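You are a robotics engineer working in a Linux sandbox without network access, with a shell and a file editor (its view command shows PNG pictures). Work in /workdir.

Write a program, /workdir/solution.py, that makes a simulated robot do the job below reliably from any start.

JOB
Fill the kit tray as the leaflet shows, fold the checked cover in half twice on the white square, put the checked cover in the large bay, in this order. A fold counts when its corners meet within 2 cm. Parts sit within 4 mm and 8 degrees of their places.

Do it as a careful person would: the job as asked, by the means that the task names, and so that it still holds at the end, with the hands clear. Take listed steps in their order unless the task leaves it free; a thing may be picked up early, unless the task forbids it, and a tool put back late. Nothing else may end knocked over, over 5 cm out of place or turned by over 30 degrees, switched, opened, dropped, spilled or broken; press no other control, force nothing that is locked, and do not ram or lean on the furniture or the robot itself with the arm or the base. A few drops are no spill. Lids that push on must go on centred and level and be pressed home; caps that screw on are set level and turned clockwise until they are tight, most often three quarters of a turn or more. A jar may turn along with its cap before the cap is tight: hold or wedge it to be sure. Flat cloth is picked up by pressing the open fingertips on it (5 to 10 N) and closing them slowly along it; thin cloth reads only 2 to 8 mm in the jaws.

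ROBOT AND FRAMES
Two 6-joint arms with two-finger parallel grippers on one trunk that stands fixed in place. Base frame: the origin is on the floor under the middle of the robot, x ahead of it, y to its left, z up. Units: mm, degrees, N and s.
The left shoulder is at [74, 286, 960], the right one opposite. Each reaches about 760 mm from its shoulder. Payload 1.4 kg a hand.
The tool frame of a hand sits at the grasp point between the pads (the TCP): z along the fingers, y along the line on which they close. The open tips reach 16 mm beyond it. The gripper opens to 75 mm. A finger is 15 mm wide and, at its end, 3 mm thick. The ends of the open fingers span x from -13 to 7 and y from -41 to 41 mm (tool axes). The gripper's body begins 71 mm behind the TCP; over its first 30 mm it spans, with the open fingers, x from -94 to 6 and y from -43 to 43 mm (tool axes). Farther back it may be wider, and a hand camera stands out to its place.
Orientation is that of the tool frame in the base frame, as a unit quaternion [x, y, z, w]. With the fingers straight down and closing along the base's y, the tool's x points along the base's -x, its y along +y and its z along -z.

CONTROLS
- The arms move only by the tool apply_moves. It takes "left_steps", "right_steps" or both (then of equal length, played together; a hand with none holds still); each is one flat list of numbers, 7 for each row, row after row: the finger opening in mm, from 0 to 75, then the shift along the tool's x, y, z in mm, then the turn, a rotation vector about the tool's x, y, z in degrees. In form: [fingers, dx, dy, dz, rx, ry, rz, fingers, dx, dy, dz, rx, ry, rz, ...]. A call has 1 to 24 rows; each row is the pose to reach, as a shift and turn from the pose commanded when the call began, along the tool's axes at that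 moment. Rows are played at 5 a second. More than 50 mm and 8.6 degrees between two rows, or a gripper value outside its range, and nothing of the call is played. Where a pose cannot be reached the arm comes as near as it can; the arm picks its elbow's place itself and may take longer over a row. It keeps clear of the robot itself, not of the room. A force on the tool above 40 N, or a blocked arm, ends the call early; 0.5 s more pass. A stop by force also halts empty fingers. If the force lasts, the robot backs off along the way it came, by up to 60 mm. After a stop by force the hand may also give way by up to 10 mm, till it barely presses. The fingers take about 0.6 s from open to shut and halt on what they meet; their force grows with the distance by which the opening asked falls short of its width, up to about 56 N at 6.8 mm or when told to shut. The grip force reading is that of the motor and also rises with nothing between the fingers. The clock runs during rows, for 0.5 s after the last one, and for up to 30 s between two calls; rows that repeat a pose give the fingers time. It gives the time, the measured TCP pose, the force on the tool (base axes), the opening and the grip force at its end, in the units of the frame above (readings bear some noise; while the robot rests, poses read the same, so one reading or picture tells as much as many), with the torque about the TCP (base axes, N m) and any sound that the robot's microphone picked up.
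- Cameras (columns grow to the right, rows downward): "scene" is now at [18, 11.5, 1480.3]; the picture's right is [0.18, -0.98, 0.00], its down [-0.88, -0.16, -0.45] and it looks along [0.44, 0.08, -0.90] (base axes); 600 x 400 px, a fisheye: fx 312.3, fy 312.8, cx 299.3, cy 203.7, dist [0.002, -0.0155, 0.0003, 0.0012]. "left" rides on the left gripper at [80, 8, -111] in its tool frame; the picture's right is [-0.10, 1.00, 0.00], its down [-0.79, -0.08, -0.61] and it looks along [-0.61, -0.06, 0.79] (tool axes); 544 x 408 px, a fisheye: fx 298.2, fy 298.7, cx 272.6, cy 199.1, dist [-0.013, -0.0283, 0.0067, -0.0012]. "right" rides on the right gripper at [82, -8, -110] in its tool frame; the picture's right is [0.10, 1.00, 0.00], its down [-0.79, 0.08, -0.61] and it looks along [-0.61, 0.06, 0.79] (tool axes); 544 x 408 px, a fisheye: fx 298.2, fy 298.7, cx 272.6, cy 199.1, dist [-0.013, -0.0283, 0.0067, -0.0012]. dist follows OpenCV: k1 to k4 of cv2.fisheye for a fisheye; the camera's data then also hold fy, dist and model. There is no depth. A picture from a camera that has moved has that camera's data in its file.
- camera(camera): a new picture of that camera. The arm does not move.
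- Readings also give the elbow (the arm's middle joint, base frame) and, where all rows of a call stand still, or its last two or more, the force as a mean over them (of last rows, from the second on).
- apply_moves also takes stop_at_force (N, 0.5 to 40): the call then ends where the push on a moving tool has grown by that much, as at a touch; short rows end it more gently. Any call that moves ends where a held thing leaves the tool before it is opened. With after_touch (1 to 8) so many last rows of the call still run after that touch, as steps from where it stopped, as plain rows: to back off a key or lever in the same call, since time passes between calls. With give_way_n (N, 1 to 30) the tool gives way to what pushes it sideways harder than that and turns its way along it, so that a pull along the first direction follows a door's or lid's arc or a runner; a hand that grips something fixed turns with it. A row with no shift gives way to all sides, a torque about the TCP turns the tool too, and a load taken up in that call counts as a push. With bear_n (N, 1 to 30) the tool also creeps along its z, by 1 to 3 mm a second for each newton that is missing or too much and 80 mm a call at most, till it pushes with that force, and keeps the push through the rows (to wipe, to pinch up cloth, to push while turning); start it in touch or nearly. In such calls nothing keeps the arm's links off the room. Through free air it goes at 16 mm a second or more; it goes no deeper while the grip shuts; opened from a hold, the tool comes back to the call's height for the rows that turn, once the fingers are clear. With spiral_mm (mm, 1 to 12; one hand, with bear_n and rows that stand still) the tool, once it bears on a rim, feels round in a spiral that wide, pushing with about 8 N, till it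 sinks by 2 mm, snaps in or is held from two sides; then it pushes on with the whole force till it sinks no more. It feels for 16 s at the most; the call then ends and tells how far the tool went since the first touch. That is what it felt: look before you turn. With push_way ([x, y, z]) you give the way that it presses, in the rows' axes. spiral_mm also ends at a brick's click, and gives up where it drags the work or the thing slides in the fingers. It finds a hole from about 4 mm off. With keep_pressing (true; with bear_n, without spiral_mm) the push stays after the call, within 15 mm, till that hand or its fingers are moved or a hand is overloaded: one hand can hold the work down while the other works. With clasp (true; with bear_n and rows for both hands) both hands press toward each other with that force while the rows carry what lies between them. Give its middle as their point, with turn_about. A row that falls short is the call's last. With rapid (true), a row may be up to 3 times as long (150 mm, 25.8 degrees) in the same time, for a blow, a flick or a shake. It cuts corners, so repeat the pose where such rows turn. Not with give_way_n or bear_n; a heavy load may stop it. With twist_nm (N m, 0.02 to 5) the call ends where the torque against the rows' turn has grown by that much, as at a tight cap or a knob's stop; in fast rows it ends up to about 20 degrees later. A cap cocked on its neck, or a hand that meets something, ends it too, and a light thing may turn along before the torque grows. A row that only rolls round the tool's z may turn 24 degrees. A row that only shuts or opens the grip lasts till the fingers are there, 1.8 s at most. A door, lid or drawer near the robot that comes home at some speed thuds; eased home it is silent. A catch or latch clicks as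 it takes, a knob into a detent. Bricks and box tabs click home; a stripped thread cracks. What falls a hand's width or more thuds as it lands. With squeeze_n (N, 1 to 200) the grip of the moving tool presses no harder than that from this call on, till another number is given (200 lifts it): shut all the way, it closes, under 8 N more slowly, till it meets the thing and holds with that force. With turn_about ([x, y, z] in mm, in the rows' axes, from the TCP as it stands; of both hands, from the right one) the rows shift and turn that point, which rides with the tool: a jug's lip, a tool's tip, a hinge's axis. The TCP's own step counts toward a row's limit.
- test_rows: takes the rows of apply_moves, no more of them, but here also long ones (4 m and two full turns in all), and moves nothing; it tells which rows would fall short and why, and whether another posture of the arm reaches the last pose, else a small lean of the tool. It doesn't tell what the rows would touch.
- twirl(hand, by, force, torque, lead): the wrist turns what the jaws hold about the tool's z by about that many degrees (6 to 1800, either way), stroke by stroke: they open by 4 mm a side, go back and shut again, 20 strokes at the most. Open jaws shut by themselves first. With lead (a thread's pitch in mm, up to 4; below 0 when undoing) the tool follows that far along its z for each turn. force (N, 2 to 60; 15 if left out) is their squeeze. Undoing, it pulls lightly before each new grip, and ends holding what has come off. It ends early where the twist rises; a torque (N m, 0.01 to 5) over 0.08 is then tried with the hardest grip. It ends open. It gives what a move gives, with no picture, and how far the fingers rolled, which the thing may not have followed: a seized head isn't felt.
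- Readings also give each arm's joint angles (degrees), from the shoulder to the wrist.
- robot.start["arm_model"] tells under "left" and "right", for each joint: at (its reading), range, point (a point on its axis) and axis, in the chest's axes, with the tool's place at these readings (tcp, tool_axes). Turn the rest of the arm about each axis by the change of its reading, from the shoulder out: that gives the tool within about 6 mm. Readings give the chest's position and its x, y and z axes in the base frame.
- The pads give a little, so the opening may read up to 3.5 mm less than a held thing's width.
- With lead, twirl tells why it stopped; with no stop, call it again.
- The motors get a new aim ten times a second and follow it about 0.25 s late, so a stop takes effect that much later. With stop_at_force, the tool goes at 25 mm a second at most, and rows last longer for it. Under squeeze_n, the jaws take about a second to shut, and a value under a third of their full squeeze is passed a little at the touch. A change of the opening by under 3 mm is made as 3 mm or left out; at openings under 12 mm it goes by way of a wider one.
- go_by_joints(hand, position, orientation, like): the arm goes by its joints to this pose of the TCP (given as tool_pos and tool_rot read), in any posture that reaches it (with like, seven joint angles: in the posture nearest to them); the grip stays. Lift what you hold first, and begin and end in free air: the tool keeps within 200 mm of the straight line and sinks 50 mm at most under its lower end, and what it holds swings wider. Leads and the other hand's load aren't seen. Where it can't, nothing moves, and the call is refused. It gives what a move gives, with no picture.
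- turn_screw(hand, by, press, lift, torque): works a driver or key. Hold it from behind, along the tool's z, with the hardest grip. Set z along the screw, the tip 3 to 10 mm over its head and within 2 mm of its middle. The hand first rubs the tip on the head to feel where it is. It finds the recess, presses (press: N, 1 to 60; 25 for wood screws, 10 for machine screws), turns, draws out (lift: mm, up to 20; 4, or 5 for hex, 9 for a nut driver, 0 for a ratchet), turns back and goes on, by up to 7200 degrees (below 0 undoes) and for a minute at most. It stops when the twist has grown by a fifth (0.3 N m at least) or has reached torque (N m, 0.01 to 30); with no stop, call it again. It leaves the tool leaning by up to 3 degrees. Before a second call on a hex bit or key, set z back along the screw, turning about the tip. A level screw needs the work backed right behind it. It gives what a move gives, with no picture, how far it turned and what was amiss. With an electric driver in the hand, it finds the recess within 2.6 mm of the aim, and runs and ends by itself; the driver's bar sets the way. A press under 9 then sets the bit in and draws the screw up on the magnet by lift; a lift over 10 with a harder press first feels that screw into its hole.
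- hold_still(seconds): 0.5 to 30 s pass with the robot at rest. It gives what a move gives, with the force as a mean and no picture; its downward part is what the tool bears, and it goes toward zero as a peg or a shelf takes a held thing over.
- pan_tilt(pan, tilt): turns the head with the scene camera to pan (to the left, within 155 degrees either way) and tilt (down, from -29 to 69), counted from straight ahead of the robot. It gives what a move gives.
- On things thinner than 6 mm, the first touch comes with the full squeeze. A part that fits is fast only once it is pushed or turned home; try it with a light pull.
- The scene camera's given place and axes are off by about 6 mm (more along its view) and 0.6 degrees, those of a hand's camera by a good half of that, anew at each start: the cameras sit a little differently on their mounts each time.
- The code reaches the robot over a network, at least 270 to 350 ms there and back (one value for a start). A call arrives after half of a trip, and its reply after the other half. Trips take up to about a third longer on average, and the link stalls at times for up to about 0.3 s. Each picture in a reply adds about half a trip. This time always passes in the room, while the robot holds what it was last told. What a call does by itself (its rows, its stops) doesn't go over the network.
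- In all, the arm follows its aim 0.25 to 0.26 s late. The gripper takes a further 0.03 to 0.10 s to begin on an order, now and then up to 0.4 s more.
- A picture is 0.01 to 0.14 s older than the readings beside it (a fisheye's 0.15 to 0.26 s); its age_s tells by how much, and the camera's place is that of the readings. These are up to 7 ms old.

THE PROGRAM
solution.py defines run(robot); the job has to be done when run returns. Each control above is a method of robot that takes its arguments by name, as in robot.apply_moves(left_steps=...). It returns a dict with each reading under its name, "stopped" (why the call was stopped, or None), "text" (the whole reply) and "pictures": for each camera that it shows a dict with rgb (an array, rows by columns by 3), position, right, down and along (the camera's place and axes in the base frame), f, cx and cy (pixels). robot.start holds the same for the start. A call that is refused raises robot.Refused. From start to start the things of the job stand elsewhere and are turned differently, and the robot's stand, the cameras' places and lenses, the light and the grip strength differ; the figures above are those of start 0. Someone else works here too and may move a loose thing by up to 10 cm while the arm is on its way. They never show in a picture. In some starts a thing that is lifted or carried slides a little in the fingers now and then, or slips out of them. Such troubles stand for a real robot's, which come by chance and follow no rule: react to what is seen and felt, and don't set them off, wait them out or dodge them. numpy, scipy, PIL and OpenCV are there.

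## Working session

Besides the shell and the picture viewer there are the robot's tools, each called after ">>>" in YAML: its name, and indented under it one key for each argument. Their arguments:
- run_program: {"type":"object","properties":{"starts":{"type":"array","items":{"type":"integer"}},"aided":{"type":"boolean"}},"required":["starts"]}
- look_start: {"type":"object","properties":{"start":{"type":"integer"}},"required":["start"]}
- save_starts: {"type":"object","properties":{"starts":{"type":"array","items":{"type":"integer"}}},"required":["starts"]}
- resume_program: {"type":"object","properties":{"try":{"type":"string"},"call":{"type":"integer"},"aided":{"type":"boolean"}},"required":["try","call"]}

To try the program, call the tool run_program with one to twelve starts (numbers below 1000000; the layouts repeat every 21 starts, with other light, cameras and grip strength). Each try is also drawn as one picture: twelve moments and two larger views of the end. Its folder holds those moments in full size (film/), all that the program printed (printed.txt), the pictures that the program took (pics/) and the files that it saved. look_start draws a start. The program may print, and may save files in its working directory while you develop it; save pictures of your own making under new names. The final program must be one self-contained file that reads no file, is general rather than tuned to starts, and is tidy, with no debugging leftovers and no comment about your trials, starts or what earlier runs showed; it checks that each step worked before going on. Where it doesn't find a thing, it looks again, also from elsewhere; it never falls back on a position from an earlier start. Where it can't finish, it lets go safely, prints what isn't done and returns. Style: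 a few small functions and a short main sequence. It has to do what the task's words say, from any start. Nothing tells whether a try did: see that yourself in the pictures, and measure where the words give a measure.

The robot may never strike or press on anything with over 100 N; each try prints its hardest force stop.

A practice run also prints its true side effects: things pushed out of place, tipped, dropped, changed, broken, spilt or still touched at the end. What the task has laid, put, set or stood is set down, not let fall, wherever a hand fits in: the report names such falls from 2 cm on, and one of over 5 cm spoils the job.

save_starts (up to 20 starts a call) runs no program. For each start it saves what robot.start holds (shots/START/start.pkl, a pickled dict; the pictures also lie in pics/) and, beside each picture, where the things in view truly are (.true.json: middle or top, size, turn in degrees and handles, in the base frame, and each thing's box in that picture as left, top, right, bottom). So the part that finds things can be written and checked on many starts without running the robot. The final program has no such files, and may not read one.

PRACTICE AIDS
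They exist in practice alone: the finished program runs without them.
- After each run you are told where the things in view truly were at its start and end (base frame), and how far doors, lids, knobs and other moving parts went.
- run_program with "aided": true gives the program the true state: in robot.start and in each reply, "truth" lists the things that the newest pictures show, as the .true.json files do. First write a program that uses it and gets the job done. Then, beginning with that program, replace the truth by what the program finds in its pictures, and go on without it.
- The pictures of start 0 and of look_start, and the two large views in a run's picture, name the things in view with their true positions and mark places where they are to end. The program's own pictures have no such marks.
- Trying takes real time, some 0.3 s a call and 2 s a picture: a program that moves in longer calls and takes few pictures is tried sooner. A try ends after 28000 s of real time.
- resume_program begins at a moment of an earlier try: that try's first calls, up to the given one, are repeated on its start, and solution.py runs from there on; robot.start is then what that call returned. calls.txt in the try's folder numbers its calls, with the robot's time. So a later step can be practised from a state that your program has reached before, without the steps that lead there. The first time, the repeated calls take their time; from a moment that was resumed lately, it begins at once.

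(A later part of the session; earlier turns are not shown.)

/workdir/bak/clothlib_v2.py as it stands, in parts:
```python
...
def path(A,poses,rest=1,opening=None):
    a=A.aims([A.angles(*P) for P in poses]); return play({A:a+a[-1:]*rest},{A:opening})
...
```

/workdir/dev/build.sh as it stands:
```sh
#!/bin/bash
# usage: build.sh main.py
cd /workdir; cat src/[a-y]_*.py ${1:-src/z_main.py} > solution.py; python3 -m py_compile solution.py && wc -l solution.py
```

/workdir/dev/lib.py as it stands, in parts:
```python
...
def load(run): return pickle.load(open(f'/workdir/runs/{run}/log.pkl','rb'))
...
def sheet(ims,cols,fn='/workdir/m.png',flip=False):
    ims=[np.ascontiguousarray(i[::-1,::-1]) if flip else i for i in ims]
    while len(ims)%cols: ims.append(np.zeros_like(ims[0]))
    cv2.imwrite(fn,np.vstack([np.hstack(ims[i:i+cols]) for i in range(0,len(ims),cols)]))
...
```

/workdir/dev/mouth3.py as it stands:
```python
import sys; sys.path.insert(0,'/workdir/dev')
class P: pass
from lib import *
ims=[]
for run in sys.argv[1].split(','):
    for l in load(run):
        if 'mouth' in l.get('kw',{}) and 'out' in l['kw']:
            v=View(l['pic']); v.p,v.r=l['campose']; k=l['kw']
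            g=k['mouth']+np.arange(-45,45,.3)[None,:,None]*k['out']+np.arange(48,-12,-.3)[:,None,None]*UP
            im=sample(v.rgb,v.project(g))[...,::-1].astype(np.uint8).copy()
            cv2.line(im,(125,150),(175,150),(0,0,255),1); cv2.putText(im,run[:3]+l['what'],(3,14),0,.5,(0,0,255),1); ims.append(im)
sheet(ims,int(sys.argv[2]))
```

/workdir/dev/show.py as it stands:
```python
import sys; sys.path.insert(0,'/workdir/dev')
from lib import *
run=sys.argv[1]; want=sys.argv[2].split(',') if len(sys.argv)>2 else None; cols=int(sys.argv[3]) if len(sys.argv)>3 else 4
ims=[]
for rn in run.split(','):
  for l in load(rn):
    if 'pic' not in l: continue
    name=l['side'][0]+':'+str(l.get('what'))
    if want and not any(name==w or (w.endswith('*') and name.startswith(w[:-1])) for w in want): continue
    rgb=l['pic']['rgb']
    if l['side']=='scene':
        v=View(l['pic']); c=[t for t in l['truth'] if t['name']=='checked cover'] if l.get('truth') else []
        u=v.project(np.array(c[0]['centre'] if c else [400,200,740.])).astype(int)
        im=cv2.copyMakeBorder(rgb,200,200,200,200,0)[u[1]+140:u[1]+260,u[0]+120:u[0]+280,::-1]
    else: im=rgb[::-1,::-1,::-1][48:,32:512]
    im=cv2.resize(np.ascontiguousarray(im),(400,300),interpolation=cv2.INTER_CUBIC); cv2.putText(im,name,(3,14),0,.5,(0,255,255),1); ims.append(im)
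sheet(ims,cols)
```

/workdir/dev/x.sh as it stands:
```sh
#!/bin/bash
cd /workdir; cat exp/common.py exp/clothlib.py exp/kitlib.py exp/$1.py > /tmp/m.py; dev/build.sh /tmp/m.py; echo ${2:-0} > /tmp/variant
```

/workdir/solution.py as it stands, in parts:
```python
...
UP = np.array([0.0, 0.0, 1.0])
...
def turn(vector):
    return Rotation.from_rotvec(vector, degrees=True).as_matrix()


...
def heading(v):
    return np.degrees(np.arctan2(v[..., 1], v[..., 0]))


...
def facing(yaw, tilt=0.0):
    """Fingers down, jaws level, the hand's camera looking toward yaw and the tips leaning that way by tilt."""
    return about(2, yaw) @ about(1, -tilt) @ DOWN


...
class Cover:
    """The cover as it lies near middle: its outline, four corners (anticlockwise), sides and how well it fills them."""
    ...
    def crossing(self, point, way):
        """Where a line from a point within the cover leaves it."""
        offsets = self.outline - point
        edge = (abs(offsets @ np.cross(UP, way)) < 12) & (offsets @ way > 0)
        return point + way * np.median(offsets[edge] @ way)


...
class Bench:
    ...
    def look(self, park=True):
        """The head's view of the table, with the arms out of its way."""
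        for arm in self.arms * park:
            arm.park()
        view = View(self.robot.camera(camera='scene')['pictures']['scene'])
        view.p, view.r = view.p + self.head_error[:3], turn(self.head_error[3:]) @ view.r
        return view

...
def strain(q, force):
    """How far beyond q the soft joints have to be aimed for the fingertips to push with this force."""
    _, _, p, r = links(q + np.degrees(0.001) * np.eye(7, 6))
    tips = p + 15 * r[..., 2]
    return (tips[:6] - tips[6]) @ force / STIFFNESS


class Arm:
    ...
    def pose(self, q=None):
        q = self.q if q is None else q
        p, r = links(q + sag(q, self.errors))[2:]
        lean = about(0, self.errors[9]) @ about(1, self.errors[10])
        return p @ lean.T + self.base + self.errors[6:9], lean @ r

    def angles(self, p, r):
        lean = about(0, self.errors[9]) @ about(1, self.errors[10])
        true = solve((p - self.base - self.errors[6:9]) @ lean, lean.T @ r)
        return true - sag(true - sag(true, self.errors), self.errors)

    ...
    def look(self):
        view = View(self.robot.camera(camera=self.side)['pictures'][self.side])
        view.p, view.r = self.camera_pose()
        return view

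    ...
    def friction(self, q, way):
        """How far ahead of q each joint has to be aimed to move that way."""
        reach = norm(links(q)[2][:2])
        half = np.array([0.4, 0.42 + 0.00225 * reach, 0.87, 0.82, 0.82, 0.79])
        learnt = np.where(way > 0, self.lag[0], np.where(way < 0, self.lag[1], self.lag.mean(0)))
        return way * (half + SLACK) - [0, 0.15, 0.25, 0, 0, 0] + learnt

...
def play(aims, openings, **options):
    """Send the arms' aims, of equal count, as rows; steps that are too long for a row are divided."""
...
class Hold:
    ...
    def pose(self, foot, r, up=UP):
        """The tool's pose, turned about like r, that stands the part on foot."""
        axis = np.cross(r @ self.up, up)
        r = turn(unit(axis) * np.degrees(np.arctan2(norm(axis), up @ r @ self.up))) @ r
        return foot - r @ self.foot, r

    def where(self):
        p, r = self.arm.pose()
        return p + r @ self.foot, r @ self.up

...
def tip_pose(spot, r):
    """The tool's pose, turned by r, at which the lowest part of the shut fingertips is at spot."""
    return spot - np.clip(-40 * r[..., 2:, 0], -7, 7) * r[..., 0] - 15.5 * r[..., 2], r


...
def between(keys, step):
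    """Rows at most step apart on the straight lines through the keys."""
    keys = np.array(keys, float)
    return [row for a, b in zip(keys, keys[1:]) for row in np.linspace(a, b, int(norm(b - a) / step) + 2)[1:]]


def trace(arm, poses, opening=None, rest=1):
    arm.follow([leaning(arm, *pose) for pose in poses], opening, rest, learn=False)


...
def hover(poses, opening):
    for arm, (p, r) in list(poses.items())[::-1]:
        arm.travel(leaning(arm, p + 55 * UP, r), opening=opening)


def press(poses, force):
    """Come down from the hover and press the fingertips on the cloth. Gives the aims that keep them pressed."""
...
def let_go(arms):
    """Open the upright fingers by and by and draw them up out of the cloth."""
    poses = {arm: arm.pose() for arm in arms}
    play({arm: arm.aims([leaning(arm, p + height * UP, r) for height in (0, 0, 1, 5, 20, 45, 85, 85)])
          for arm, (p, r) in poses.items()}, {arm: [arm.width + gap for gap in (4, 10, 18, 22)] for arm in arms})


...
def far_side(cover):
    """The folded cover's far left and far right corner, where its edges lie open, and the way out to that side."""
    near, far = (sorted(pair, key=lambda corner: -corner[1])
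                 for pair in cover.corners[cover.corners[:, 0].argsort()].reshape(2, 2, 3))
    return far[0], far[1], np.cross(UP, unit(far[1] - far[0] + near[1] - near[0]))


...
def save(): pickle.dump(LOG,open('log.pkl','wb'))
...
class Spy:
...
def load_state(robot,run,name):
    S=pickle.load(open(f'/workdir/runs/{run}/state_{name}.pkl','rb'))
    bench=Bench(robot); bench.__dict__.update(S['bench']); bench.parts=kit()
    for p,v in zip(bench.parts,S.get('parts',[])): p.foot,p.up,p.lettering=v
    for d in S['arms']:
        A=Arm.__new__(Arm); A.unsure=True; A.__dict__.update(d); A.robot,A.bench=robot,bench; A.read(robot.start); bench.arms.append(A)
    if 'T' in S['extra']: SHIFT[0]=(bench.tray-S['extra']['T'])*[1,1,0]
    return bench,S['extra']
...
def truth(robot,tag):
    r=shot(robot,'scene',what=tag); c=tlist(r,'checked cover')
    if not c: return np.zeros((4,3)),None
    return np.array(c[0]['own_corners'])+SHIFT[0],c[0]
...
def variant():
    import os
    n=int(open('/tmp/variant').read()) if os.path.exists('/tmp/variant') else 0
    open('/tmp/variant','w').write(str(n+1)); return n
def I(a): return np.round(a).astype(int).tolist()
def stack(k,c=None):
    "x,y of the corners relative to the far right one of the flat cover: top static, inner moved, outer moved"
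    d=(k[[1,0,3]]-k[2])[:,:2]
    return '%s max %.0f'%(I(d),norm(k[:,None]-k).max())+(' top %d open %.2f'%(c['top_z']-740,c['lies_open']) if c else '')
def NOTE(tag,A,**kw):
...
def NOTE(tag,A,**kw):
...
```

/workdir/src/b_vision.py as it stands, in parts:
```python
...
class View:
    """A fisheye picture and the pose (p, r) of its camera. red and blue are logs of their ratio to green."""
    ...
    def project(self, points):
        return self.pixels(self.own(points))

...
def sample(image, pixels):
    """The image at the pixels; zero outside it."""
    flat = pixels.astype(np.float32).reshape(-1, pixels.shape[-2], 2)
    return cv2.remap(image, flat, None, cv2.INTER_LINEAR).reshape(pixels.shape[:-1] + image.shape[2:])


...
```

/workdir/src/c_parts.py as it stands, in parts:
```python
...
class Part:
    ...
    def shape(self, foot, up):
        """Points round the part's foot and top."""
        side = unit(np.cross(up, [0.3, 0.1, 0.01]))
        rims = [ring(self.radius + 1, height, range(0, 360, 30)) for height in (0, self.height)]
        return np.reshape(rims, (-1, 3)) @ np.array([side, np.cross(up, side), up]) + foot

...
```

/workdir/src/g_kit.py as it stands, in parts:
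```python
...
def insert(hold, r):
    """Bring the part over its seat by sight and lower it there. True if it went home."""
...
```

View /workdir/m.png

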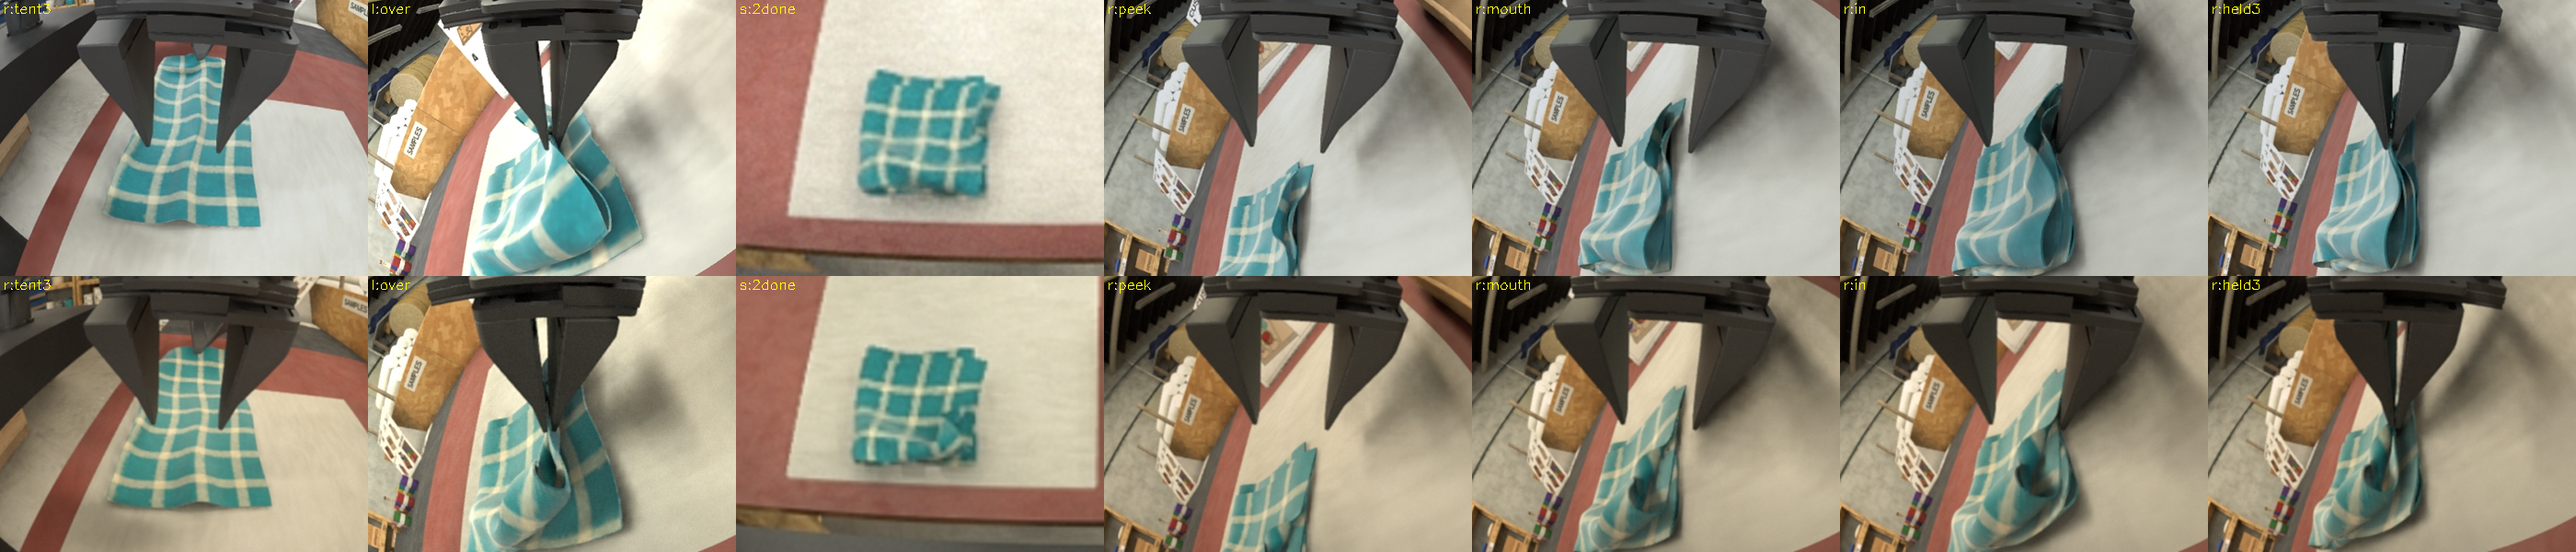

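```bash
cd /workdir; rm -f m.png; python3 dev/mouth3.py 110_start9,111_start1 4; cp m.png m1.png; python3 dev/show.py 110_start9,111_start1 'l:tent2,l:mouth,l:in' 3; python3 -c "
import cv2,numpy as np
a=cv2.imread('m1.png'); b=cv2.imread('m.png'); w=max(a.shape[1],b.shape[1])
cv2.imwrite('m.png',np.vstack([np.pad(x,((0,0),(0,w-x.shape[1]),(0,0))) for x in (a,b)]))"
```

```text
(no output)
```

View /workdir/m.png

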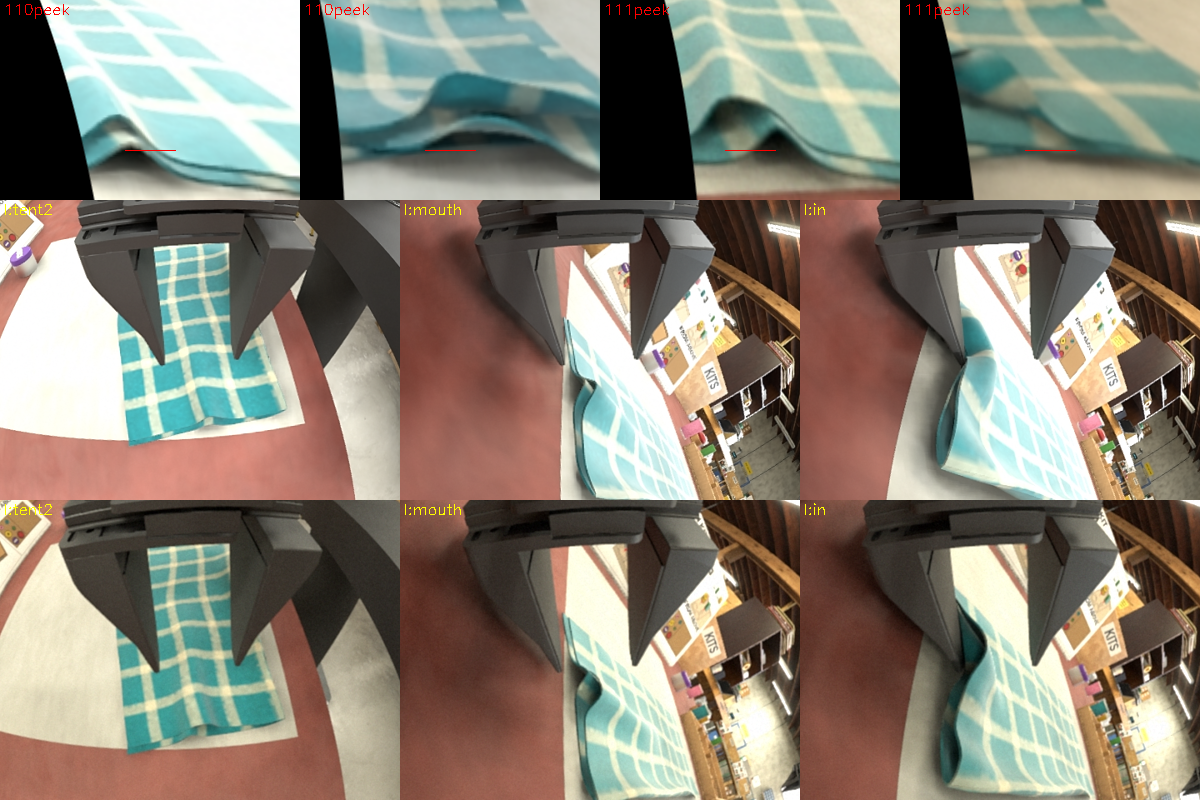

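```bash
cd /workdir; for d in runs/0[2-9]* runs/10[0-4]*; do n=$(basename $d); echo "$n: $(head -c 330 $d/printed.txt | tr '\n' '|' | sed 's/  */ /g')"; done | sed -n '8,200p' | cut -c1-260 | head -120
```

```text
022_start9: state flat at call 51|1:l+93/0,r+93/0## 64 run>lay>pinch>pinch>play stopped in row 7 (right hand): the held thing left the tool; the commanded pose is now the []| pinch [(2.2, [0, -3, 2]), (2.2, [0, 2, 0])] end [2.2, 2.2]| => 1 [-5. 9.] [58. 9.] [1
023_start1: a pinch [(2.2, [-2, -1, 2])] end 2.2|b## 22 run>probe>pinch>pinch>play stopped in row 7 (left hand): the held thing left the tool; the commanded pose is now the []| pinch [(2.2, [-4, 1, 2])] end 2.2|c pinch [(2.2, [-2, 3, 1])] end 2.2|[-14. 9. -2.]
024_start1:  pinch [(4.8, [1, -6, 2])] end [4.8]| => 2 [[-9, 0], [-20, 12], [-16, 10]] max 24 top 36.0 open 0.26|
025_start1: a pinch [(9.6, [1, -1, 1])] level -0.0 end 3.3|b pinch [(2.2, [7, -2, 0])] level -1.5 end 2.2|c pinch [(1.9, [2, -2, 0])] level 0.4 end 1.9|d pinch [(1.1, [4, 0, -1])] level 0.7 end 0.0|[-17. 25. -7.] [-26. -20. 0.]|
026_start1: {'roll': 65}## 8 <module>>run>pinch>pinch>play stopped in row 4 (left hand): the held thing left the tool; the commanded pose is now the []| pinch [(4.1, [-2, 4, 0])] ## 17 _run_code><module>>run>path>play ['left hand out of reach, approached as fa
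027_start1: {'roll': 65, 'short': 38} pinch [(2.2, [-2, 4, 1])] ## 17 _run_code><module>>run>path>play ['far as the arm can: row 6 (row 6: joint 4 at its end (1 is at the shoulder); short by 18.0 mm and 0.0 degrees)']||=> [[-7, 0], [2, -10], [-149, 30]] max 15
028_start1: {} [-1, -5, 1] scoop w 2.6 [1, -2, 0] [1, -7, 2] lean 24 lifted [[-12, 2, 0], [-10, 72, 105]] 2.6|## 14 _run_code><module>>run>path>play ['far as the arm can: row 5 (row 5: joint 4 at its end (1 is at the shoulder); short by 10.0 mm and 0.0 degrees
029_start1: {}[-1, -5] shoved 22/31 w 2.2 [2, 0, 2] [4, -9, 1] lifted [[2, -3, 0], [-20, 52, 106]] 2.2|{'end': -1, 's': 0, 'gap': -2}[9, -19] w 3.0 [-1, 0, 1] [-2, 0, 1] lifted [[-1, -84, 112], [-11, -49, 124]] 3.0|{}[-7, -3] shoved 22/31 w 8.9 [-1, 1, 2] [0, 
030_start1: (100, 60, 40, 15) 3.0 [2, -1, 0] [[11, -17], [0, 12], [2, 17], [2, -3]] 18.0|(100, 60, 40, 28) 2.2 [-1, 0, -4] [[10, -12], [-2, 17], [0, 20], [-5, 4]] 20.0|(0, 60, 70, 7) 3.7 [0, -2, 0] [[8, -8], [4, 32], [6, 37], [0, -3]] 30.0|(0, 60, 70, 15) 3.3 
031_start1: [6, 52, -7, 7][-1, -5] w 10.4 34.7 lifted [[-10, -16, 0], [-5, 74, 93]] 10.4|[4, 52, -7, 7][2, -10] w 4.4 3.8 lifted [[-10, -6, -1], [-1, -17, 21]] 3.7|[4, 52, -7, 7][-3, 5] w 4.4 1.7 lifted [[-10, 83, 120], [-9, 76, 118]] 4.4|[6, 52, -7, 7][1, -18
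032_start1: [0, 64, -7, 7][-1, -5] w 3.0 35.0 lifted [[-6, 67, 77], [-6, 75, 92]] 3.0|[0, 64, -7, 7][4, -13] w 4.1 48.5 lifted [[-14, -70, 103], [-9, -59, 112]] 3.0|[4, 64, -7, 7][1, 13] w 3.3 52.6 lifted [[-11, 72, 82], [-18, 57, 103]] 4.4|[4, 64, -7, 7][-3, 
033_start1: {} w 3.3 [0, -2, 0] hang [[61, -2, 19], [56, -9, 23], [73, -15, 48], [72, -4, 48]] 3.3|laid [[-25, 11], [-38, 17], [-6, -6]] max 42 top 50 open 0.26|=> [[-24, 11], [-38, 17], [-6, -6]] max 42 top 28 open 0.29|state folded at call 22|
034_start1: {} [303. 303.] 15.0: 53 [20, 19] 37 [34, 33] 20 [52, 43] 17 [59, 39] 3 [70, 38] |{'f': 22} [269. 303.] 29.0: 53 [18, 19] 49 [24, 25] 21 [55, 57] 12 [64, 63] 3 [70, 68] |Traceback (most recent call last):| File "<frozen runpy>", line 203, in _run_mo
035_start1: {'f': 22} w 7.8 [-2, -1, 0]3.7 laid [[-22, 7], [-47, 22], [-5, -14]] max 55 top 52 open 0.26|=> [[-22, 7], [-47, 22], [-5, -14]] max 55 top 27 open 0.28|state folded at call 21|
036_start1: {'f': 28, 'w': 60} w 10.4 [-5, 1, -5]3.3 laid [[-24, -7], [-32, 26], [-5, -6]] max 42 top 36 open 0.25|=> [[-22, -3], [-32, 26], [-5, -7]] max 43 top 27 open 0.28|state folded at call 22|
037_start1: {'f': 15} w 3.3 [0, -1, 0]3.3 laid [[-28, 13], [-43, 22], [-6, -6]] max 48 top 53 open 0.27|=> [[-27, 13], [-42, 22], [-6, -6]] max 47 top 28 open 0.29|state folded at call 22|
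038_start1: {'f': 22, 'w': 50} w 10.4 [-1, 0, -1]9.6 laid [[-80, 61], [-83, 60], [-176, 48]] max 183 top 55 open 0.27|=> [[-74, 67], [-78, 62], [-175, 49]] max 182 top 44 open 0.28|state folded at call 21|
039_start1: {'mode': 'snap'} mid 36.6 [38, 36] shut 3.3 [76, 64] hang 3.3|=> [[-4, -19], [-26, 4], [-10, -4]] max 33 top 43 open 0.25|state folded at call 22|
040_start1: {'mode': 'free', 'h': 5} mid 37.7 [38, 37] up 37.0 [35, 34] shut 2.6 [61, 38] hang 2.6|=> [[-22, -2], [-61, 1], [-47, -10]] max 61 top 39 open 0.29|state folded at call 25|
041_start1: {'mode': 'twice', 'h': 14} mid 38.5 [38, 37] open 73.6 [38, 37] mid2 38.1 [75, 74] up 38.5 [75, 74] shut 3.3 [77, 74] hang 3.3|=> [[-12, 0], [-25, 2], [-15, -7]] max 25 top 32 open 0.28|state folded at call 34|
042_start1: {'bias': 5} {}|off -13.9 shut 8.5 [70, 70] [33, -37, -37, 33] hang [1, 29, 30, 2]|=> [[-29, 21], [-24, 45], [-5, -6]] max 55 top 45 open 0.28|state folded at call 27| clamp w 3.7 [-2, -2, -5] [-2, -15, -5] hang 3.7 [1, 93, 77, 1]|laid [[-119, 35], 
043_start1: {'w2': 60, 'mid2': 0, 'bias': 3} {'depth': 55}|off -11.9 shut 7.0 [94, 71] [35, -36, -56, 39] hang [13, 32, 35, 18]|=> [[-12, -2], [-27, 18], [-10, -8]] max 33 top 42 open 0.23|state folded at call 24| clamp w 7.0 [-2, 1, -3] [-2, -6, 0] hang 5.9 [
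044_start1: {'step': 40, 'roll': 35} {}|off 0.5=3.0 shut 3.0 [64, 61] [23, -38, -40, 24] hang [1, 9, 23, 17]|=> [[-14, -5], [-78, 0], [-75, -9]] max 78 top 30 open 0.28|state folded at call 30| clamp w 7.8 [-12, -3, -7] [-10, -11, -5]>7.8=4.1 hang 3.3 [45, 72,
045_start1: {'h': 6, 'roll': 35} {'depth': 55}|off 0.5>7.4=3.3 shut 3.3 [80, 70] [25, -45, -49, 31] hang [1, 21, 37, 29]|=> [[18, -26], [-12, 5], [-2, -3]] max 43 top 26 open 0.27|state folded at call 31| clamp w 6.3 [-2, 1, -5] [2, -8, -4]>6.3>6.7>5.5=7.0 han
046_start1: {'h': 6, 'step': 40, 'roll': 35, 'd': 80} {'depth': 36}|off 0.5=3.7 shut 3.7 [74, 69] [29, -41, -44, 31] hang [16, 27, 33, 36]|=> [[-11, 3], [-28, 20], [-27, 24]] max 36 top 32 open 0.28|state folded at call 28| clamp w 3.0 [-1, -1, -4] [-1, -16, -
047_start1: {'mid': 44, 'mid2': 44, 'h': 8, 'roll': 35, 'step': 40} {}|off 0.5=3.0 shut 3.0 [66, 62] [25, -37, -40, 26] hang [1, 16, 21, 23]|=> [[-20, 4], [-46, 5], [-39, 3]] max 46 top 31 open 0.29|state folded at call 28| clamp w 3.7 [-2, 2, -5] [0, -10, -4]
048_start1: {'last': False}| c0[166 164 y1 w74] g0[149 149 y0 w36] c1[149 149 y1 w74] g1[134 134 y0 w37] up[137 135 y0 w37]=3.0 shut[144 130 y0 w3] hang [16, 42, 48, 51]|=> [[-20, 7], [-34, -15], [-35, -7]] max 37 top 37 open 0.30|state folded at call 37|
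049_start1: {}| c0[166 164 y1 w74] g0[148 149 y1 w37] c1[151 149 y1 w74] g1[135 133 y0 w37] up[136 136 y-0 w37]=3.0 shut[142 130 y0 w3] hang [17, 38, 56, 50]|=> [[-13, -14], [-54, 10], [-42, 1]] max 55 top 39 open 0.27|state folded at call 37|
050_start1: | 0 45 (74, 74) c[159 157 y1 w74] flat A(156 147) B(151 152)=3.0 shut A(130 92) B(122 93)| 8 45 (74, 74) c[176 125 y1 w74] flat A(173 114) B(161 104)=3.3 shut A(105 95) B(92 83)| 16 45 (74, 74) c[181 125 y2 w74] flat A(181 113) B(177 103)=4.8 shut 
051_start1: {'bias': 7}| c[166 164 y1 w74]=3.0 shut A(121 116) B(112 121) hang [35, 52, 49, 37]|=> [[-14, -5], [-19, 9], [-4, -7]] max 23 top 30 open 0.27|state folded at call 34|
052_start1: {'bias': 14}| c[166 166 y1 w74]=3.0 shut A(113 124) B(106 124) hang [27, 44, 43, 32]|=> [[-11, -21], [-23, 13], [-8, -2]] max 37 top 30 open 0.26|state folded at call 35|
053_start1: {'bias': 4, 'ws': ((48, 32), (74, 38), (60, 38))}| c[166 166 y1 w48]=2.2 shut A(124 113) B(109 114) hang [14, 53, 45, 45]|=> [[-36, -17], [-39, 5], [-37, 2]] max 40 top 33 open 0.30|state folded at call 41|
054_start1: {'sense': -1, 'to': -60}| c[166 166 y1 w74]=3.3 shut A(114 97) B(113 99) hang [36, 51, 60, 63]|=> [[24, 9], [15, 24], [19, 27]] max 33 top 29 open 0.28|state folded at call 33|
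055_start1: [ -6.3 35.1 114.4 33.4 2.7 -84.5]|tent [[-13. 6. 1.]| [-14. -0. 3.]]|[ 27.4 70.7 65.1 85.1 -48.1 -46.5] 4.574658038382495|## 13 run>tent>travel>follow>play ['r as the arm can: row 18 (row 18: joint 4 at its end (1 is at the shoulder); short by 10.0
056_start1: {'d': 70} {}|tent [[-16.0, 5.0], [-17.0, -0.0]] w 3.0|3.0 [[-5, 5], [-20, 27], [-18, 27]] max 42 | |=> [[-3, 5], [-13, 25], [-11, 24]] max 28 top 27 open 0.28|state folded at call 38|
057_start1: {'d': 70} {'top': 38}|tent [[-14.0, 5.0], [-14.0, -0.0]] w 2.2|2.2 [[-7, 4], [-23, 38], [-21, 37]] max 58 | |=> [[-2, 0], [-13, 29], [-12, 28]] max 32 top 31 open 0.28|state folded at call 39|
058_start1: {}|[[-3, 5], [-12, 25], [-10, 24]] max 28|[-29.9 45.4 94. 43.3 2.6 -61.8]|tent [[2.0, 2.0], [5.0, 3.0], [3.0, 3.0], [2.0, 3.0]]|[ 33.4 55.1 95. -12.6 45. -47.1] 2.7042289235736234|w 4.4|hang 4.1 [[-4, 7], [-13, 20], [-16, 13]] max 24|[[-1, 6], [-22
059_start1: state flat at call 53|fold1 True 0.7 [[0, 5], [-2, 5]] [[-17, 302], [-19, 302]] [148.5 307.8] 0.89 [-79, 25, 0]|state strip at call 77| tilt 12 shut2 1.5 corners-tip [[53, 31, -8], [56, 25, -2]] pulled 1.5 corners-tip [[72, 22, -12], [57, 25, 5]] g
059_start2: state flat at call 53|fold1 True 1.7 [[3, 3], [-4, 2]] [[-4, 303], [-11, 302]] [147.4 304.5] 0.88 [-18, -5, 0]|state strip at call 75| tilt 24 shut2 1.9 corners-tip [[61, 34, -13], [61, 30, -4]] pulled 1.9 corners-tip [[72, 29, -14], [62, 30, 2]] g
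059_start6: state flat at call 52|fold1 True 0.7 [[3, 1], [-6, 0]] [[-8, 303], [-17, 302]] [150.5 302.5] 0.89 [-79, 26, 0]|state strip at call 74| tilt 8 shut2 2.5 corners-tip [[50, 27, 4], [56, 28, 5]] pulled 2.5 corners-tip [[49, 25, 10], [56, 26, 11]] goal-
059_start9: state flat at call 52|fold1 True 0.4 [[2, 3], [-3, 3]] [[-6, 303], [-11, 303]] [149. 308.1] 0.90 [-71, 25, 0]|state strip at call 75| tilt 20 shut2 2.0 corners-tip [[47, 29, -9], [59, 26, 3]] pulled 2.0 corners-tip [[60, 26, -10], [61, 25, 9]] goal
060_start9: {}|g 37.8 [-21, -20] [-1, 1, 1] up 37.4 [-3, -2] [3, -2, 9] free 37.4 [-3, -2] [3, -1, 57] mouth 74.3 [-3, -2] [-1, 82, 39] 
061_start9: {'gather': 50}|g 22.3 [-26, -22] [1, 1, 1] up 21.8 [-14, -14] [2, -1, 10] free 24.8 [-14, -13] [2, -1, 57] mouth 73.4 [-14, -13] [0, 83, 40] 
062_start9: {'gather': 36, 'twice': 1}|g 37.6 [-21, -19] [-1, -1, 1] up 37.3 [-3, -2] [3, -1, 10] g 37.4 [-23, -21] [-1, 1, 1] up 37.3 [-7, -6] [1, -2, 10] free 37.3 [-7, -5] [2, -1, 57] mouth 74.3 [-7, -5] [-1, 82, 40] 
063_start9: {'gather': 50, 'force': 16.0, 'd': 70}|g 22.7 [-32, -28] [-3, 1, 1] up 25.0 [-25, -23] [3, -1, 11] free 25.0 [-24, -22] [2, -1, 57] mouth 74.0 [-24, -22] [-2, 85, 40] 
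064_start9: {'d': 62, 'amount': 34}|g 40.0 [-24, -23] [-7, 0, 2] free 40.1 [-6, -5] [-6, -2, 56] mouth 74.2 [-6, -5] [-1, 81, 39] 
065_start9: {'d': 72, 'amount': 40, 'force': 16.0}|g 33.3 [-32, -37] [-15, -1, 2] free 33.3 [-25, -31] [-12, -2, 56] mouth 74.0 [-25, -31] [0, 83, 40] 
066_start9: {'d': 72, 'amount': 42, 'force': 16.0, 'pin': 0.4}|g 32.2 [-29, -27] [-8, 0, 1] free 31.9 [-22, -21] [-5, -1, 57] mouth 74.5 [-22, -21] [-1, 83, 42] 
067_start1: {}|[[-8, -4], [38, 207], [0, 1]] max 216 top 31 open 0.38|corner err [5, 4, -11] swing -65 cost 0.0 2.2 fetched 2.2 [[-9, -4], [-4, 4], [0, 2]] max 19 [17, -17, 8]|=> True [[-8, -4], [-8, 12], [1, 2]] max 28 top 28 open 0.28 [155.4 163.1] 0.87|stat
068_start9: {}|[[-7, -3], [54, 171], [-1, -6]] max 185 top 30 open 0.37|corner err [-4, 0, -9] swing -59 cost 0.0 2.3 fetched 2.3 [[-7, -3], [4, 0], [0, -6]] max 21 [25, -22, 9]|=> True [[-7, -3], [7, 12], [0, -5]] max 24 top 33 open 0.28 [152.9 156.3] 0.88|st
069_start2: {}|[[-7, -2], [58, 146], [-2, -5]] max 162 top 30 open 0.35|corner err [-7, -11, -7] swing -49 cost 0.0 2.4 fetched 2.4 [[-7, -3], [6, 4], [3, 0]] max 20 [36, -16, 6]|=> True [[-7, -3], [20, 21], [4, 0]] max 37 top 29 open 0.29 [154.7 155.9] 0.87|s
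070_start9: {'d': 76, 'amount': 22, 'force': 14.0, 'start': 66.0}|g 41.8 [-19, -19] [-9, 0, 1] mouth 73.6 [-15, -14] [0, 83, 41] 
071_start9: {'d': 76, 'amount': 26, 'force': 14.0, 'pin': 0}|g 48.1 [-14, -13] [3, -2, 1] mouth 74.2 [-10, -9] [0, 84, 41] 
072_start1: {'d': 76, 'amount': 22, 'force': 14.0, 'start': 66.0}|g 44.0 [-19, -19] [-8, 0, 1] ## 11 run>tent_test>travel>follow>play ['r as the arm can: row 15 (row 15: joint 6 at its end (1 is at the shoulder); short by 21.0 mm and 3.0 degrees)']|mouth 74.0 
073_start9: {}| tilt 20 in [5, 4, 6] shut2 4.0 corners-tip [[47, 32, -16], [51, 25, -14]] pulled 2.5 corners-tip [[43, 30, -28], [48, 25, -23]] goal-k [[-74, 17], [-77, 19]]| over 2.3 corners-tip [[57, -8, 26], [62, -20, 3], [71, -15, -14], [75, -18, -13]]|=> 
074_start1: {}| tilt 12 in [4, 7, 5] shut2 2.6 corners-tip [[65, 33, -4], [69, 28, -7]] pulled 2.6 corners-tip [[67, 29, 2], [71, 27, 0]] goal-k [[-73, 13], [-76, 16]]| over 2.6 corners-tip [[67, -15, -6], [72, -14, -8], [74, -15, -13], [76, -18, -12]]|=> True
075_start2: {}| tilt 20 in [3, 8, 6] shut2 2.4 corners-tip [[76, 35, -9], [76, 32, -9]] pulled 2.4 corners-tip [[76, 33, -12], [77, 31, -11]] goal-k [[-76, 18], [-81, 19]]| over 2.4 corners-tip [[80, -21, -4], [80, -20, -10], [78, -18, -13], [82, -20, -12]]|=>
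079_start9: {}| g3 [[-3, 3], [-7, 2], [0, -2]] max 8 tent3 [[-4, 3], [-7, 1], [0, -2]] max 8 in [8, -1, 5] shut3 4.0 corners-tip [[69, -18, -9], [69, -23, -11], [57, -18, -9], [59, -21, -8]] tilt 4 hang3 4.0 corners-tip [[66, -17, 15], [58, -33, 12], [46, -31,
080_start1: {}| g3 [[-1, 4], [-2, 6], [-2, 5]] max 8 tent3 [[-3, 4], [-1, 7], [-3, 5]] max 8## 20 stow>slide_under>trace>follow>play stopped in row 9 (right hand): the force on the tool passed its limit at 40 N (the reading []| in [10, -21, 7] shut3 4.1 corner
081_start2: {}| g3 [[-5, 2], [-4, 1], [-3, 1]] max 13 tent3 [[-4, 2], [-2, -2], [-2, 0]] max 7 in [4, 2, 3] shut3 2.9 corners-tip [[72, -11, -9], [70, -10, -10], [68, -7, -13], [71, -9, -12]] tilt 0 hang3 2.9 corners-tip [[67, -23, 16], [63, -30, 4], [29, -92,
082_start9: {}| g3 [[-3, 3], [-13, 3], [-1, -3]] max 14 tent3 [[-3, 3], [-11, 0], [0, -3]] max 12 in [2, 1, 3] lvl 3.2 shut3 3.2 corners-tip [[63, -6, -5], [68, -9, -9], [62, -4, -14], [65, -7, -10]] tilt 4 hang3 3.2 corners-tip [[60, -10, 10], [65, -13, 9], [
083_start1: {}| g3 [[-2, 3], [-3, 6], [-3, 5]] max 10 tent3 [[-2, 4], [-1, 7], [-3, 5]] max 8 in [0, 2, 4] lvl 4.0 shut3 4.1 corners-tip [[65, -6, -5], [63, -6, -6], [60, -8, -16], [65, -11, -7]] tilt 12 hang3 3.7 corners-tip [[62, -7, 12], [60, -9, 8], [16, -
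084_start2: {}| g3 [[-4, 3], [-5, 0], [-3, 1]] max 10 tent3 [[-4, 3], [-2, -2], [-2, 0]] max 7 in [5, 2, 1] lvl 1.3 shut3 4.6 corners-tip [[62, -22, -6], [58, -19, -12], [50, -18, -16], [58, -20, -14]] tilt 0 hang3 4.6 corners-tip [[58, -26, 19], [49, -31, 5],
085_start9: {'kind': 'spine', 'outside': 8, 'w': 44, 'inset': 60, 'f': 9}| pressed 43.7 [59, -131, -1] [[-4, 3, -1], [-9, 1, 4], [-2, -2, 1]]| shut 3.2 [54, -119, -1] [[-3, 3, -1], [5, 12, 3], [1, -1, 2]]| hang 3.2 [66, -1, -112] [[-5, 5, -4], [8, -16, 20], [2
086_start1: {'kind': 'spine', 'outside': -8, 'w': 40, 'inset': 60, 'f': 12}| pressed 40.3 [58, -116, -2] [[-2, 3, -1], [-1, 5, 4], [-2, 4, 2]]| shut 5.9 [60, -114, -2] [[-3, 4, -1], [11, 32, 6], [-4, 14, 3]]| hang 3.0 [54, 14, -162] [[-5, 3, 1], [-4, -61, 72],
087_start2: {'kind': 'pleat', 'w': 60, 'inset': 76, 'f': 14}| pressed 60.0 [76, -14, -1] [[-4, 2, -2], [0, -1, 3], [0, 0, 1]]| shut 6.0 [56, -18, 3] [[-4, 3, -5], [-13, -4, 9], [-6, 1, 6]]| hang 5.0 [9, -23, -61] [[33, 26, -139], [12, -2, 23], [0, 8, 3]]| laid
088_start9: {'outside': 8, 'inside': 30, 'inset': 60, 'f': 10, 'pin': 1}| pressed 37.6 [59, -133, -1] [[-4, 3, -1], [-1, -2, 2], [-8, 2, 4]]| shut 2.2 [68, -112, -2] [[-4, 2, -1], [3, 0, 2], [11, 19, 0]]| hang 2.2 [87, 6, -142] [[-20, 36, 7], [11, -16, 39], [2
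089_start1: {'outside': 8, 'inside': 20, 'inset': 50, 'f': 10, 'pin': 1}| pressed 28.1 [49, -139, -1] [[-2, 3, -1], [-2, 5, 2], [-1, 6, 3]]| shut 2.6 [46, -134, -1] [[-2, 4, -1], [-3, 17, 3], [4, 21, 3]]| hang 2.6 [32, 3, -151] [[-4, 7, -1], [-1, -16, 24], [23
090_start2: {'outside': 8, 'inside': 40, 'inset': 50, 'f': 10, 'pin': 1}| pressed 48.0 [49, -128, -1] [[-4, 2, -1], [0, 0, 2], [0, -1, 4]]| shut 3.6 [48, -109, -1] [[-5, 2, -1], [-3, 5, 2], [5, 9, 3]]| hang 3.6 [41, 4, -122] [[4, 5, -12], [-9, -5, 6], [15, -18
091_start9: {}| g3 [[0, 3], [-12, 3], [-2, -3]] max 13 in [5, -2, 4] lvl 3.2 shut3 3.2 corners-tip [[46, 8, 25], [58, -19, -2], [54, -14, -12], [52, -19, -8]] tilt 4 hang3 3.2 corners-tip [[59, 16, 9], [56, -24, 14], [92, -29, -178], [50, -23, 13]] laid3 3.2 c
092_start9: {}| g3 [[0, 3], [-12, 3], [-2, -2]] max 13 in [6, -6, 3] lvl 3.0 shut3 2.5 corners-tip [[47, -1, 13], [48, -17, -5], [52, -11, -12], [40, -15, -12]] tilt 4 hang3 2.5 corners-tip [[51, -5, 7], [48, -20, 4], [85, -41, -191], [40, -19, 4]] laid3 2.3 c
093_start1: {}| g3 [[-2, 4], [-1, 7], [-2, 5]] max 9 in [8, -2, 4] lvl 3.6 shut3 3.7 corners-tip [[32, -9, 14], [34, -14, 3], [27, -15, -12], [28, -18, -3]] tilt 12 hang3 3.7 corners-tip [[27, -1, 16], [30, -9, 11], [76, -16, -200], [27, -12, 8]] laid3 3.3 cor
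094_start2: {}| g3 [[-4, 2], [1, 1], [-1, 1]] max 7 in [5, -4, 3] lvl 1.6 shut3 4.8 corners-tip [[49, -16, 1], [44, -17, -5], [34, -16, -9], [41, -19, -5]] tilt 0 hang3 4.6 corners-tip [[43, -24, 10], [40, -25, -1], [-9, -15, -45], [35, -28, 1]] laid3 4.8 corn
095_start9: {'inset': 62, 'in3': 25, 'w': 66}|56.3 53.6 48.6 44.6 
096_start1: {'inset': 62, 'in3': 14, 'w': 50}|40.0 38.1 34.4 30.0 
097_start2: {'inset': 50, 'in3': 25, 'w': 66}|57.6 52.8 49.0 45.1 
098_start9: {'w': 48, 'inset': 58, 'in3': 14, 'f': 26, 'pin': 1}| pressed 47.5 [60, -14, 2] [[-3, 3, -1], [-1, -2, 5], [-7, 2, 5]]| shut 22.1 [59, -11, 0] [[-4, 3, -2], [-8, 9, 13], [-26, -1, 12]]| shut 3.2 [61, -11, 0] [[-2, 3, -1], [-16, 13, 12], [-30, 0, 10
099_start1: {'w': 64, 'inset': 58, 'in3': 14, 'f': 26, 'pin': 1}| pressed 63.6 [61, -13, 3] [[-2, 3, -1], [-3, 5, 2], [-4, 6, 8]]| shut 20.7 [44, -15, -1] [[0, 5, -1], [-3, 6, 4], [-16, 8, 14]]| shut 4.8 [47, -18, 0] [[-1, 6, -1], [-4, 6, 4], [-23, 8, 14]]| ha
100_start2: {'w': 56, 'inset': 58, 'in3': 14, 'f': 26, 'pin': 0}| pressed 55.9 [63, -15, 3] [[-4, 2, -1], [0, 0, 2], [0, -1, 3]]| shut 22.6 [57, -15, 4] [[-5, 2, -2], [-1, 0, 1], [-14, -2, 3]]| shut 3.6 [55, -15, 3] [[-5, 3, -1], [-6, 1, 2], [-26, 0, 13]]| han
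101_start9: {'in3': 30, 'w': 70, 'f': 8}|58.0 [4, 0, 0] [[0, 3, 1], [3, 0, 3], [1, -2, 4], [-4, 2, 10]]|50.4 [4, 1, 0] [[-3, 6, 1], [-7, 1, 3], [-7, -1, 7], [-12, 5, 33]]|44.3 [0, 2, 1] [[-5, 5, 1], [-22, 4, 32], [-34, 5, 42], [-48, 12, 47]]|
102_start1: {'in3': 30, 'w': 58, 'f': 8}|46.6 [1, -1, 0] [[-3, 3, 1], [-3, -1, 2], [-6, 4, 5], [-6, 4, 7]]|36.3 [2, -1, 0] [[-10, 4, 1], [-9, 0, 3], [-13, 4, 9], [-13, 2, 12]]|32.2 [-1, -1, 0] [[-7, 4, 1], [-2, 1, 2], [-30, 6, 29], [-36, 3, 37]]|
103_start2: {'in3': 38, 'w': 64, 'f': 8}|50.6 [5, 1, 0] [[4, 0, 1], [5, -1, 3], [2, -1, 6], [4, -2, 8]]|44.4 [6, 0, 0] [[3, 2, 1], [0, -1, 3], [-2, -1, 7], [0, -2, 9]]|36.5 [1, 0, 1] [[1, 0, 1], [-18, 1, 33], [-30, 3, 41], [-49, -2, 47]]|
```

```bash
cd /workdir; cat exp/k7.py; rm -f m.png; python3 - <<'E'
import sys; sys.path.insert(0,'dev')
class P: pass
from lib import *
ims=[]
for run in ('073_start9','074_start1','075_start2'):
    for l in load(run):
        if l.get('what')=='2done':
            v=View(l['pic']); c=[t for t in l['truth'] if t['name']=='checked cover'][0]
            g=np.array(c['centre'])+np.arange(110,-110,-.6)[:,None,None]*[1,0,0]+np.arange(110,-110,-.6)[None,:,None]*[0,1,0]
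            ims.append(sample(v.rgb,v.project(g))[...,::-1].astype(np.uint8).copy()); print(c)
sheet(ims,3)
E
```

```text
VAR=[('073_start9',dict(inset=62,in3=25,w=66)),('074_start1',dict(inset=62,in3=14,w=50)),('075_start2',dict(inset=50,in3=25,w=66))]
def run(robot):
  try:
    name,a=VAR[variant()]; print(a)
    robot=Spy(robot); bench,ex=load_state(robot,name,'folded'); H,A=bench.arms
    cover=Cover(bench.look(),bench.square)
    left,right,out=far_side(cover); way=np.cross(UP,out)
    mouth=cover.crossing((left+right)/2-a['inset']*out,-way); w=a['w']
    p,r=tip_pose(mouth+a['in3']*way+4*UP,facing(heading(way),-15))
    hover({H:(p,r)},w); press({H:(p,r)},14)
    R=rolled(way,60,10); pk=pad_pose(mouth-45*way+22*UP+30*out,R,60.)
    A.travel(leaning(A,pk[0]+40*UP,R),opening=60.); A.move(*pk,rest=3)
    q=H.angles(p,r); toward=-out; moving=H.angles(p+20*toward,r)-q
    extra=H.friction(q,np.where(abs(moving)>.5,np.sign(moving),H.way))+strain(q,-14*UP)
    for s in (4,8,12,16,20):
        play({H:[H.angles(p+toward*s/2,r)+extra]*3},{H:w-s})
        if s>4: handshot(A,'m%d'%s); LOG[-1]['kw']=dict(mouth=mouth,way=way,out=out,width=H.width); print(H.width,end=' ')
    aside=toward*10
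    H.move(p+aside+9*UP,r,rest=2); trace(H,[(p+aside+h*UP,r) for h in (12,20,35,55,80)])
    handshot(A,'mfree'); LOG[-1]['kw']=dict(mouth=mouth,way=way,out=out)
  finally: save()
{'name': 'checked cover', 'centre': [357.0, 164.0, 745.0], 'corners': [[431.0, 244.0, 751.0], [285.0, 229.0, 754.0], [283.0, 83.0, 746.0], [432.0, 94.0, 743.0]], 'top_z': 769.0, 'own_corners': [[425.0, 97.0, 746.0], [430.0, 99.0, 741.0], [434.0, 96.0, 742.0], [432.0, 94.0, 743.0]], 'lies_open': 0.27}
{'name': 'checked cover', 'centre': [352.0, 213.0, 746.0], 'corners': [[424.0, 294.0, 743.0], [275.0, 271.0, 763.0], [280.0, 129.0, 748.0], [430.0, 143.0, 742.0]], 'top_z': 770.0, 'own_corners': [[428.0, 149.0, 746.0], [428.0, 146.0, 741.0], [430.0, 143.0, 742.0], [428.0, 148.0, 744.0]], 'lies_open': 0.28}
{'name': 'checked cover', 'centre': [355.0, 312.0, 745.0], 'corners': [[430.0, 392.0, 749.0], [285.0, 380.0, 755.0], [279.0, 236.0, 751.0], [429.0, 242.0, 746.0]], 'top_z': 770.0, 'own_corners': [[429.0, 242.0, 746.0], [425.0, 245.0, 741.0], [429.0, 243.0, 742.0], [429.0, 243.0, 744.0]], 'lies_open': 0.27}
```

View /workdir/m.png

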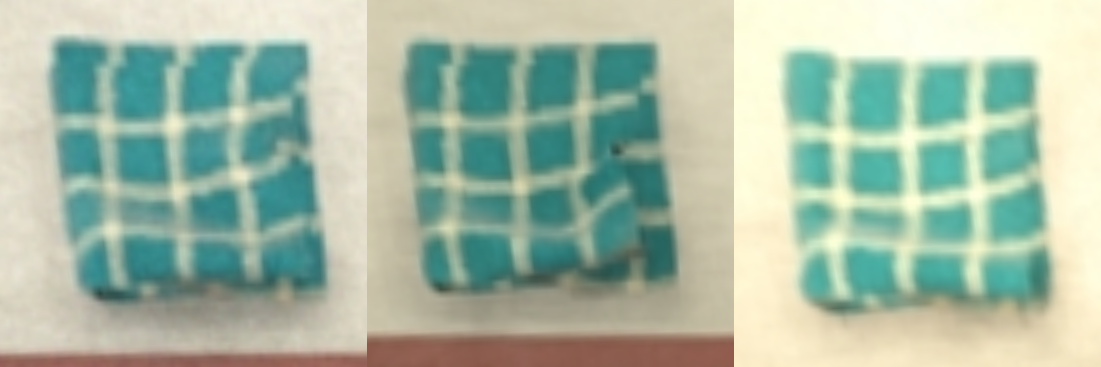

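```bash
cd /workdir; cat > exp/m2.py <<'E'
VAR=[('073_start9',dict(inside=35,outside=10,f=10,pin=1,at=0.45)),('074_start1',dict(inside=50,outside=10,f=10,pin=1,at=.45)),('075_start2',dict(inside=62,outside=10,f=10,pin=1,at=.45))]
def run(robot):
  try:
    name,a=VAR[variant()]; print(a)
    robot=Spy(robot); bench,ex=load_state(robot,name,'folded'); H,A=bench.arms
    cover=Cover(bench.look(),bench.square)
    left,right,out=far_side(cover); way=np.cross(UP,out)
    edge=cover.crossing(right+a['at']*(left-right)-76*out,-out); w=a['inside']+a['outside']
    mid=edge+(w/2-a['outside'])*out
    for tilt in range(0,45,4):
        p,r=tip_pose(mid+1.5*UP,facing(heading(way),tilt))
        if A.angles(p,r)[2]>50: break
    r=turn(way*-np.degrees(3/w))@r
    def rep(tag):
        NOTE(tag,A); k,c=truth(robot,tag); pp,R=A.pose(); tip=pp+15.5*R[:,2]
        print(' ',tag,A.width,I(k[2]-tip),I(k[[1,3,0]]-k[2]))
    hover({A:(p,r)},w); press({A:(p,r)},a['f']); rep('pressed')
    q=A.angles(p,r); toward=out*a['pin']; moving=A.angles(p+20*out,r)-q
    extra=A.friction(q,np.where(abs(moving)>.5,np.sign(moving),A.way))+strain(q,-a['f']*UP)
    for goal in (w/2,0):
      for _ in range(4):
        ws=np.maximum(goal,np.arange(min(A.width,A.opening)-4,goal-12,-4))
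        if not play({A:[A.angles(p+toward*(w-s)/2,r)+extra for s in ws]},{A:ws})['stopped']: break
      rep('shut%d'%(goal==0))
    p=p+toward*w/2
    trace(A,[(p+(h*UP+d*out),r) for h,d in ((3,0),(10,0),(20,2),(35,6),(50,12),(70,22),(90,35),(110,45),(135,55),(160,60),(185,60))],rest=3); rep('hang')
    end=p-20*out
    trace(A,[(end+x[1]*UP+x[0]*out,r) for x in between([(80,185),(175,160),(180,135),(128,105),(0,8)],12)],rest=2); rep('laid')
    let_go([A]); bench.look(); k,c=truth(robot,'3done'); print('=>',stack(k,c))
  finally: save()
E
dev/x.sh m2; python3 -m py_compile solution.py && echo ok
```

```text
1688 solution.py
ok
```

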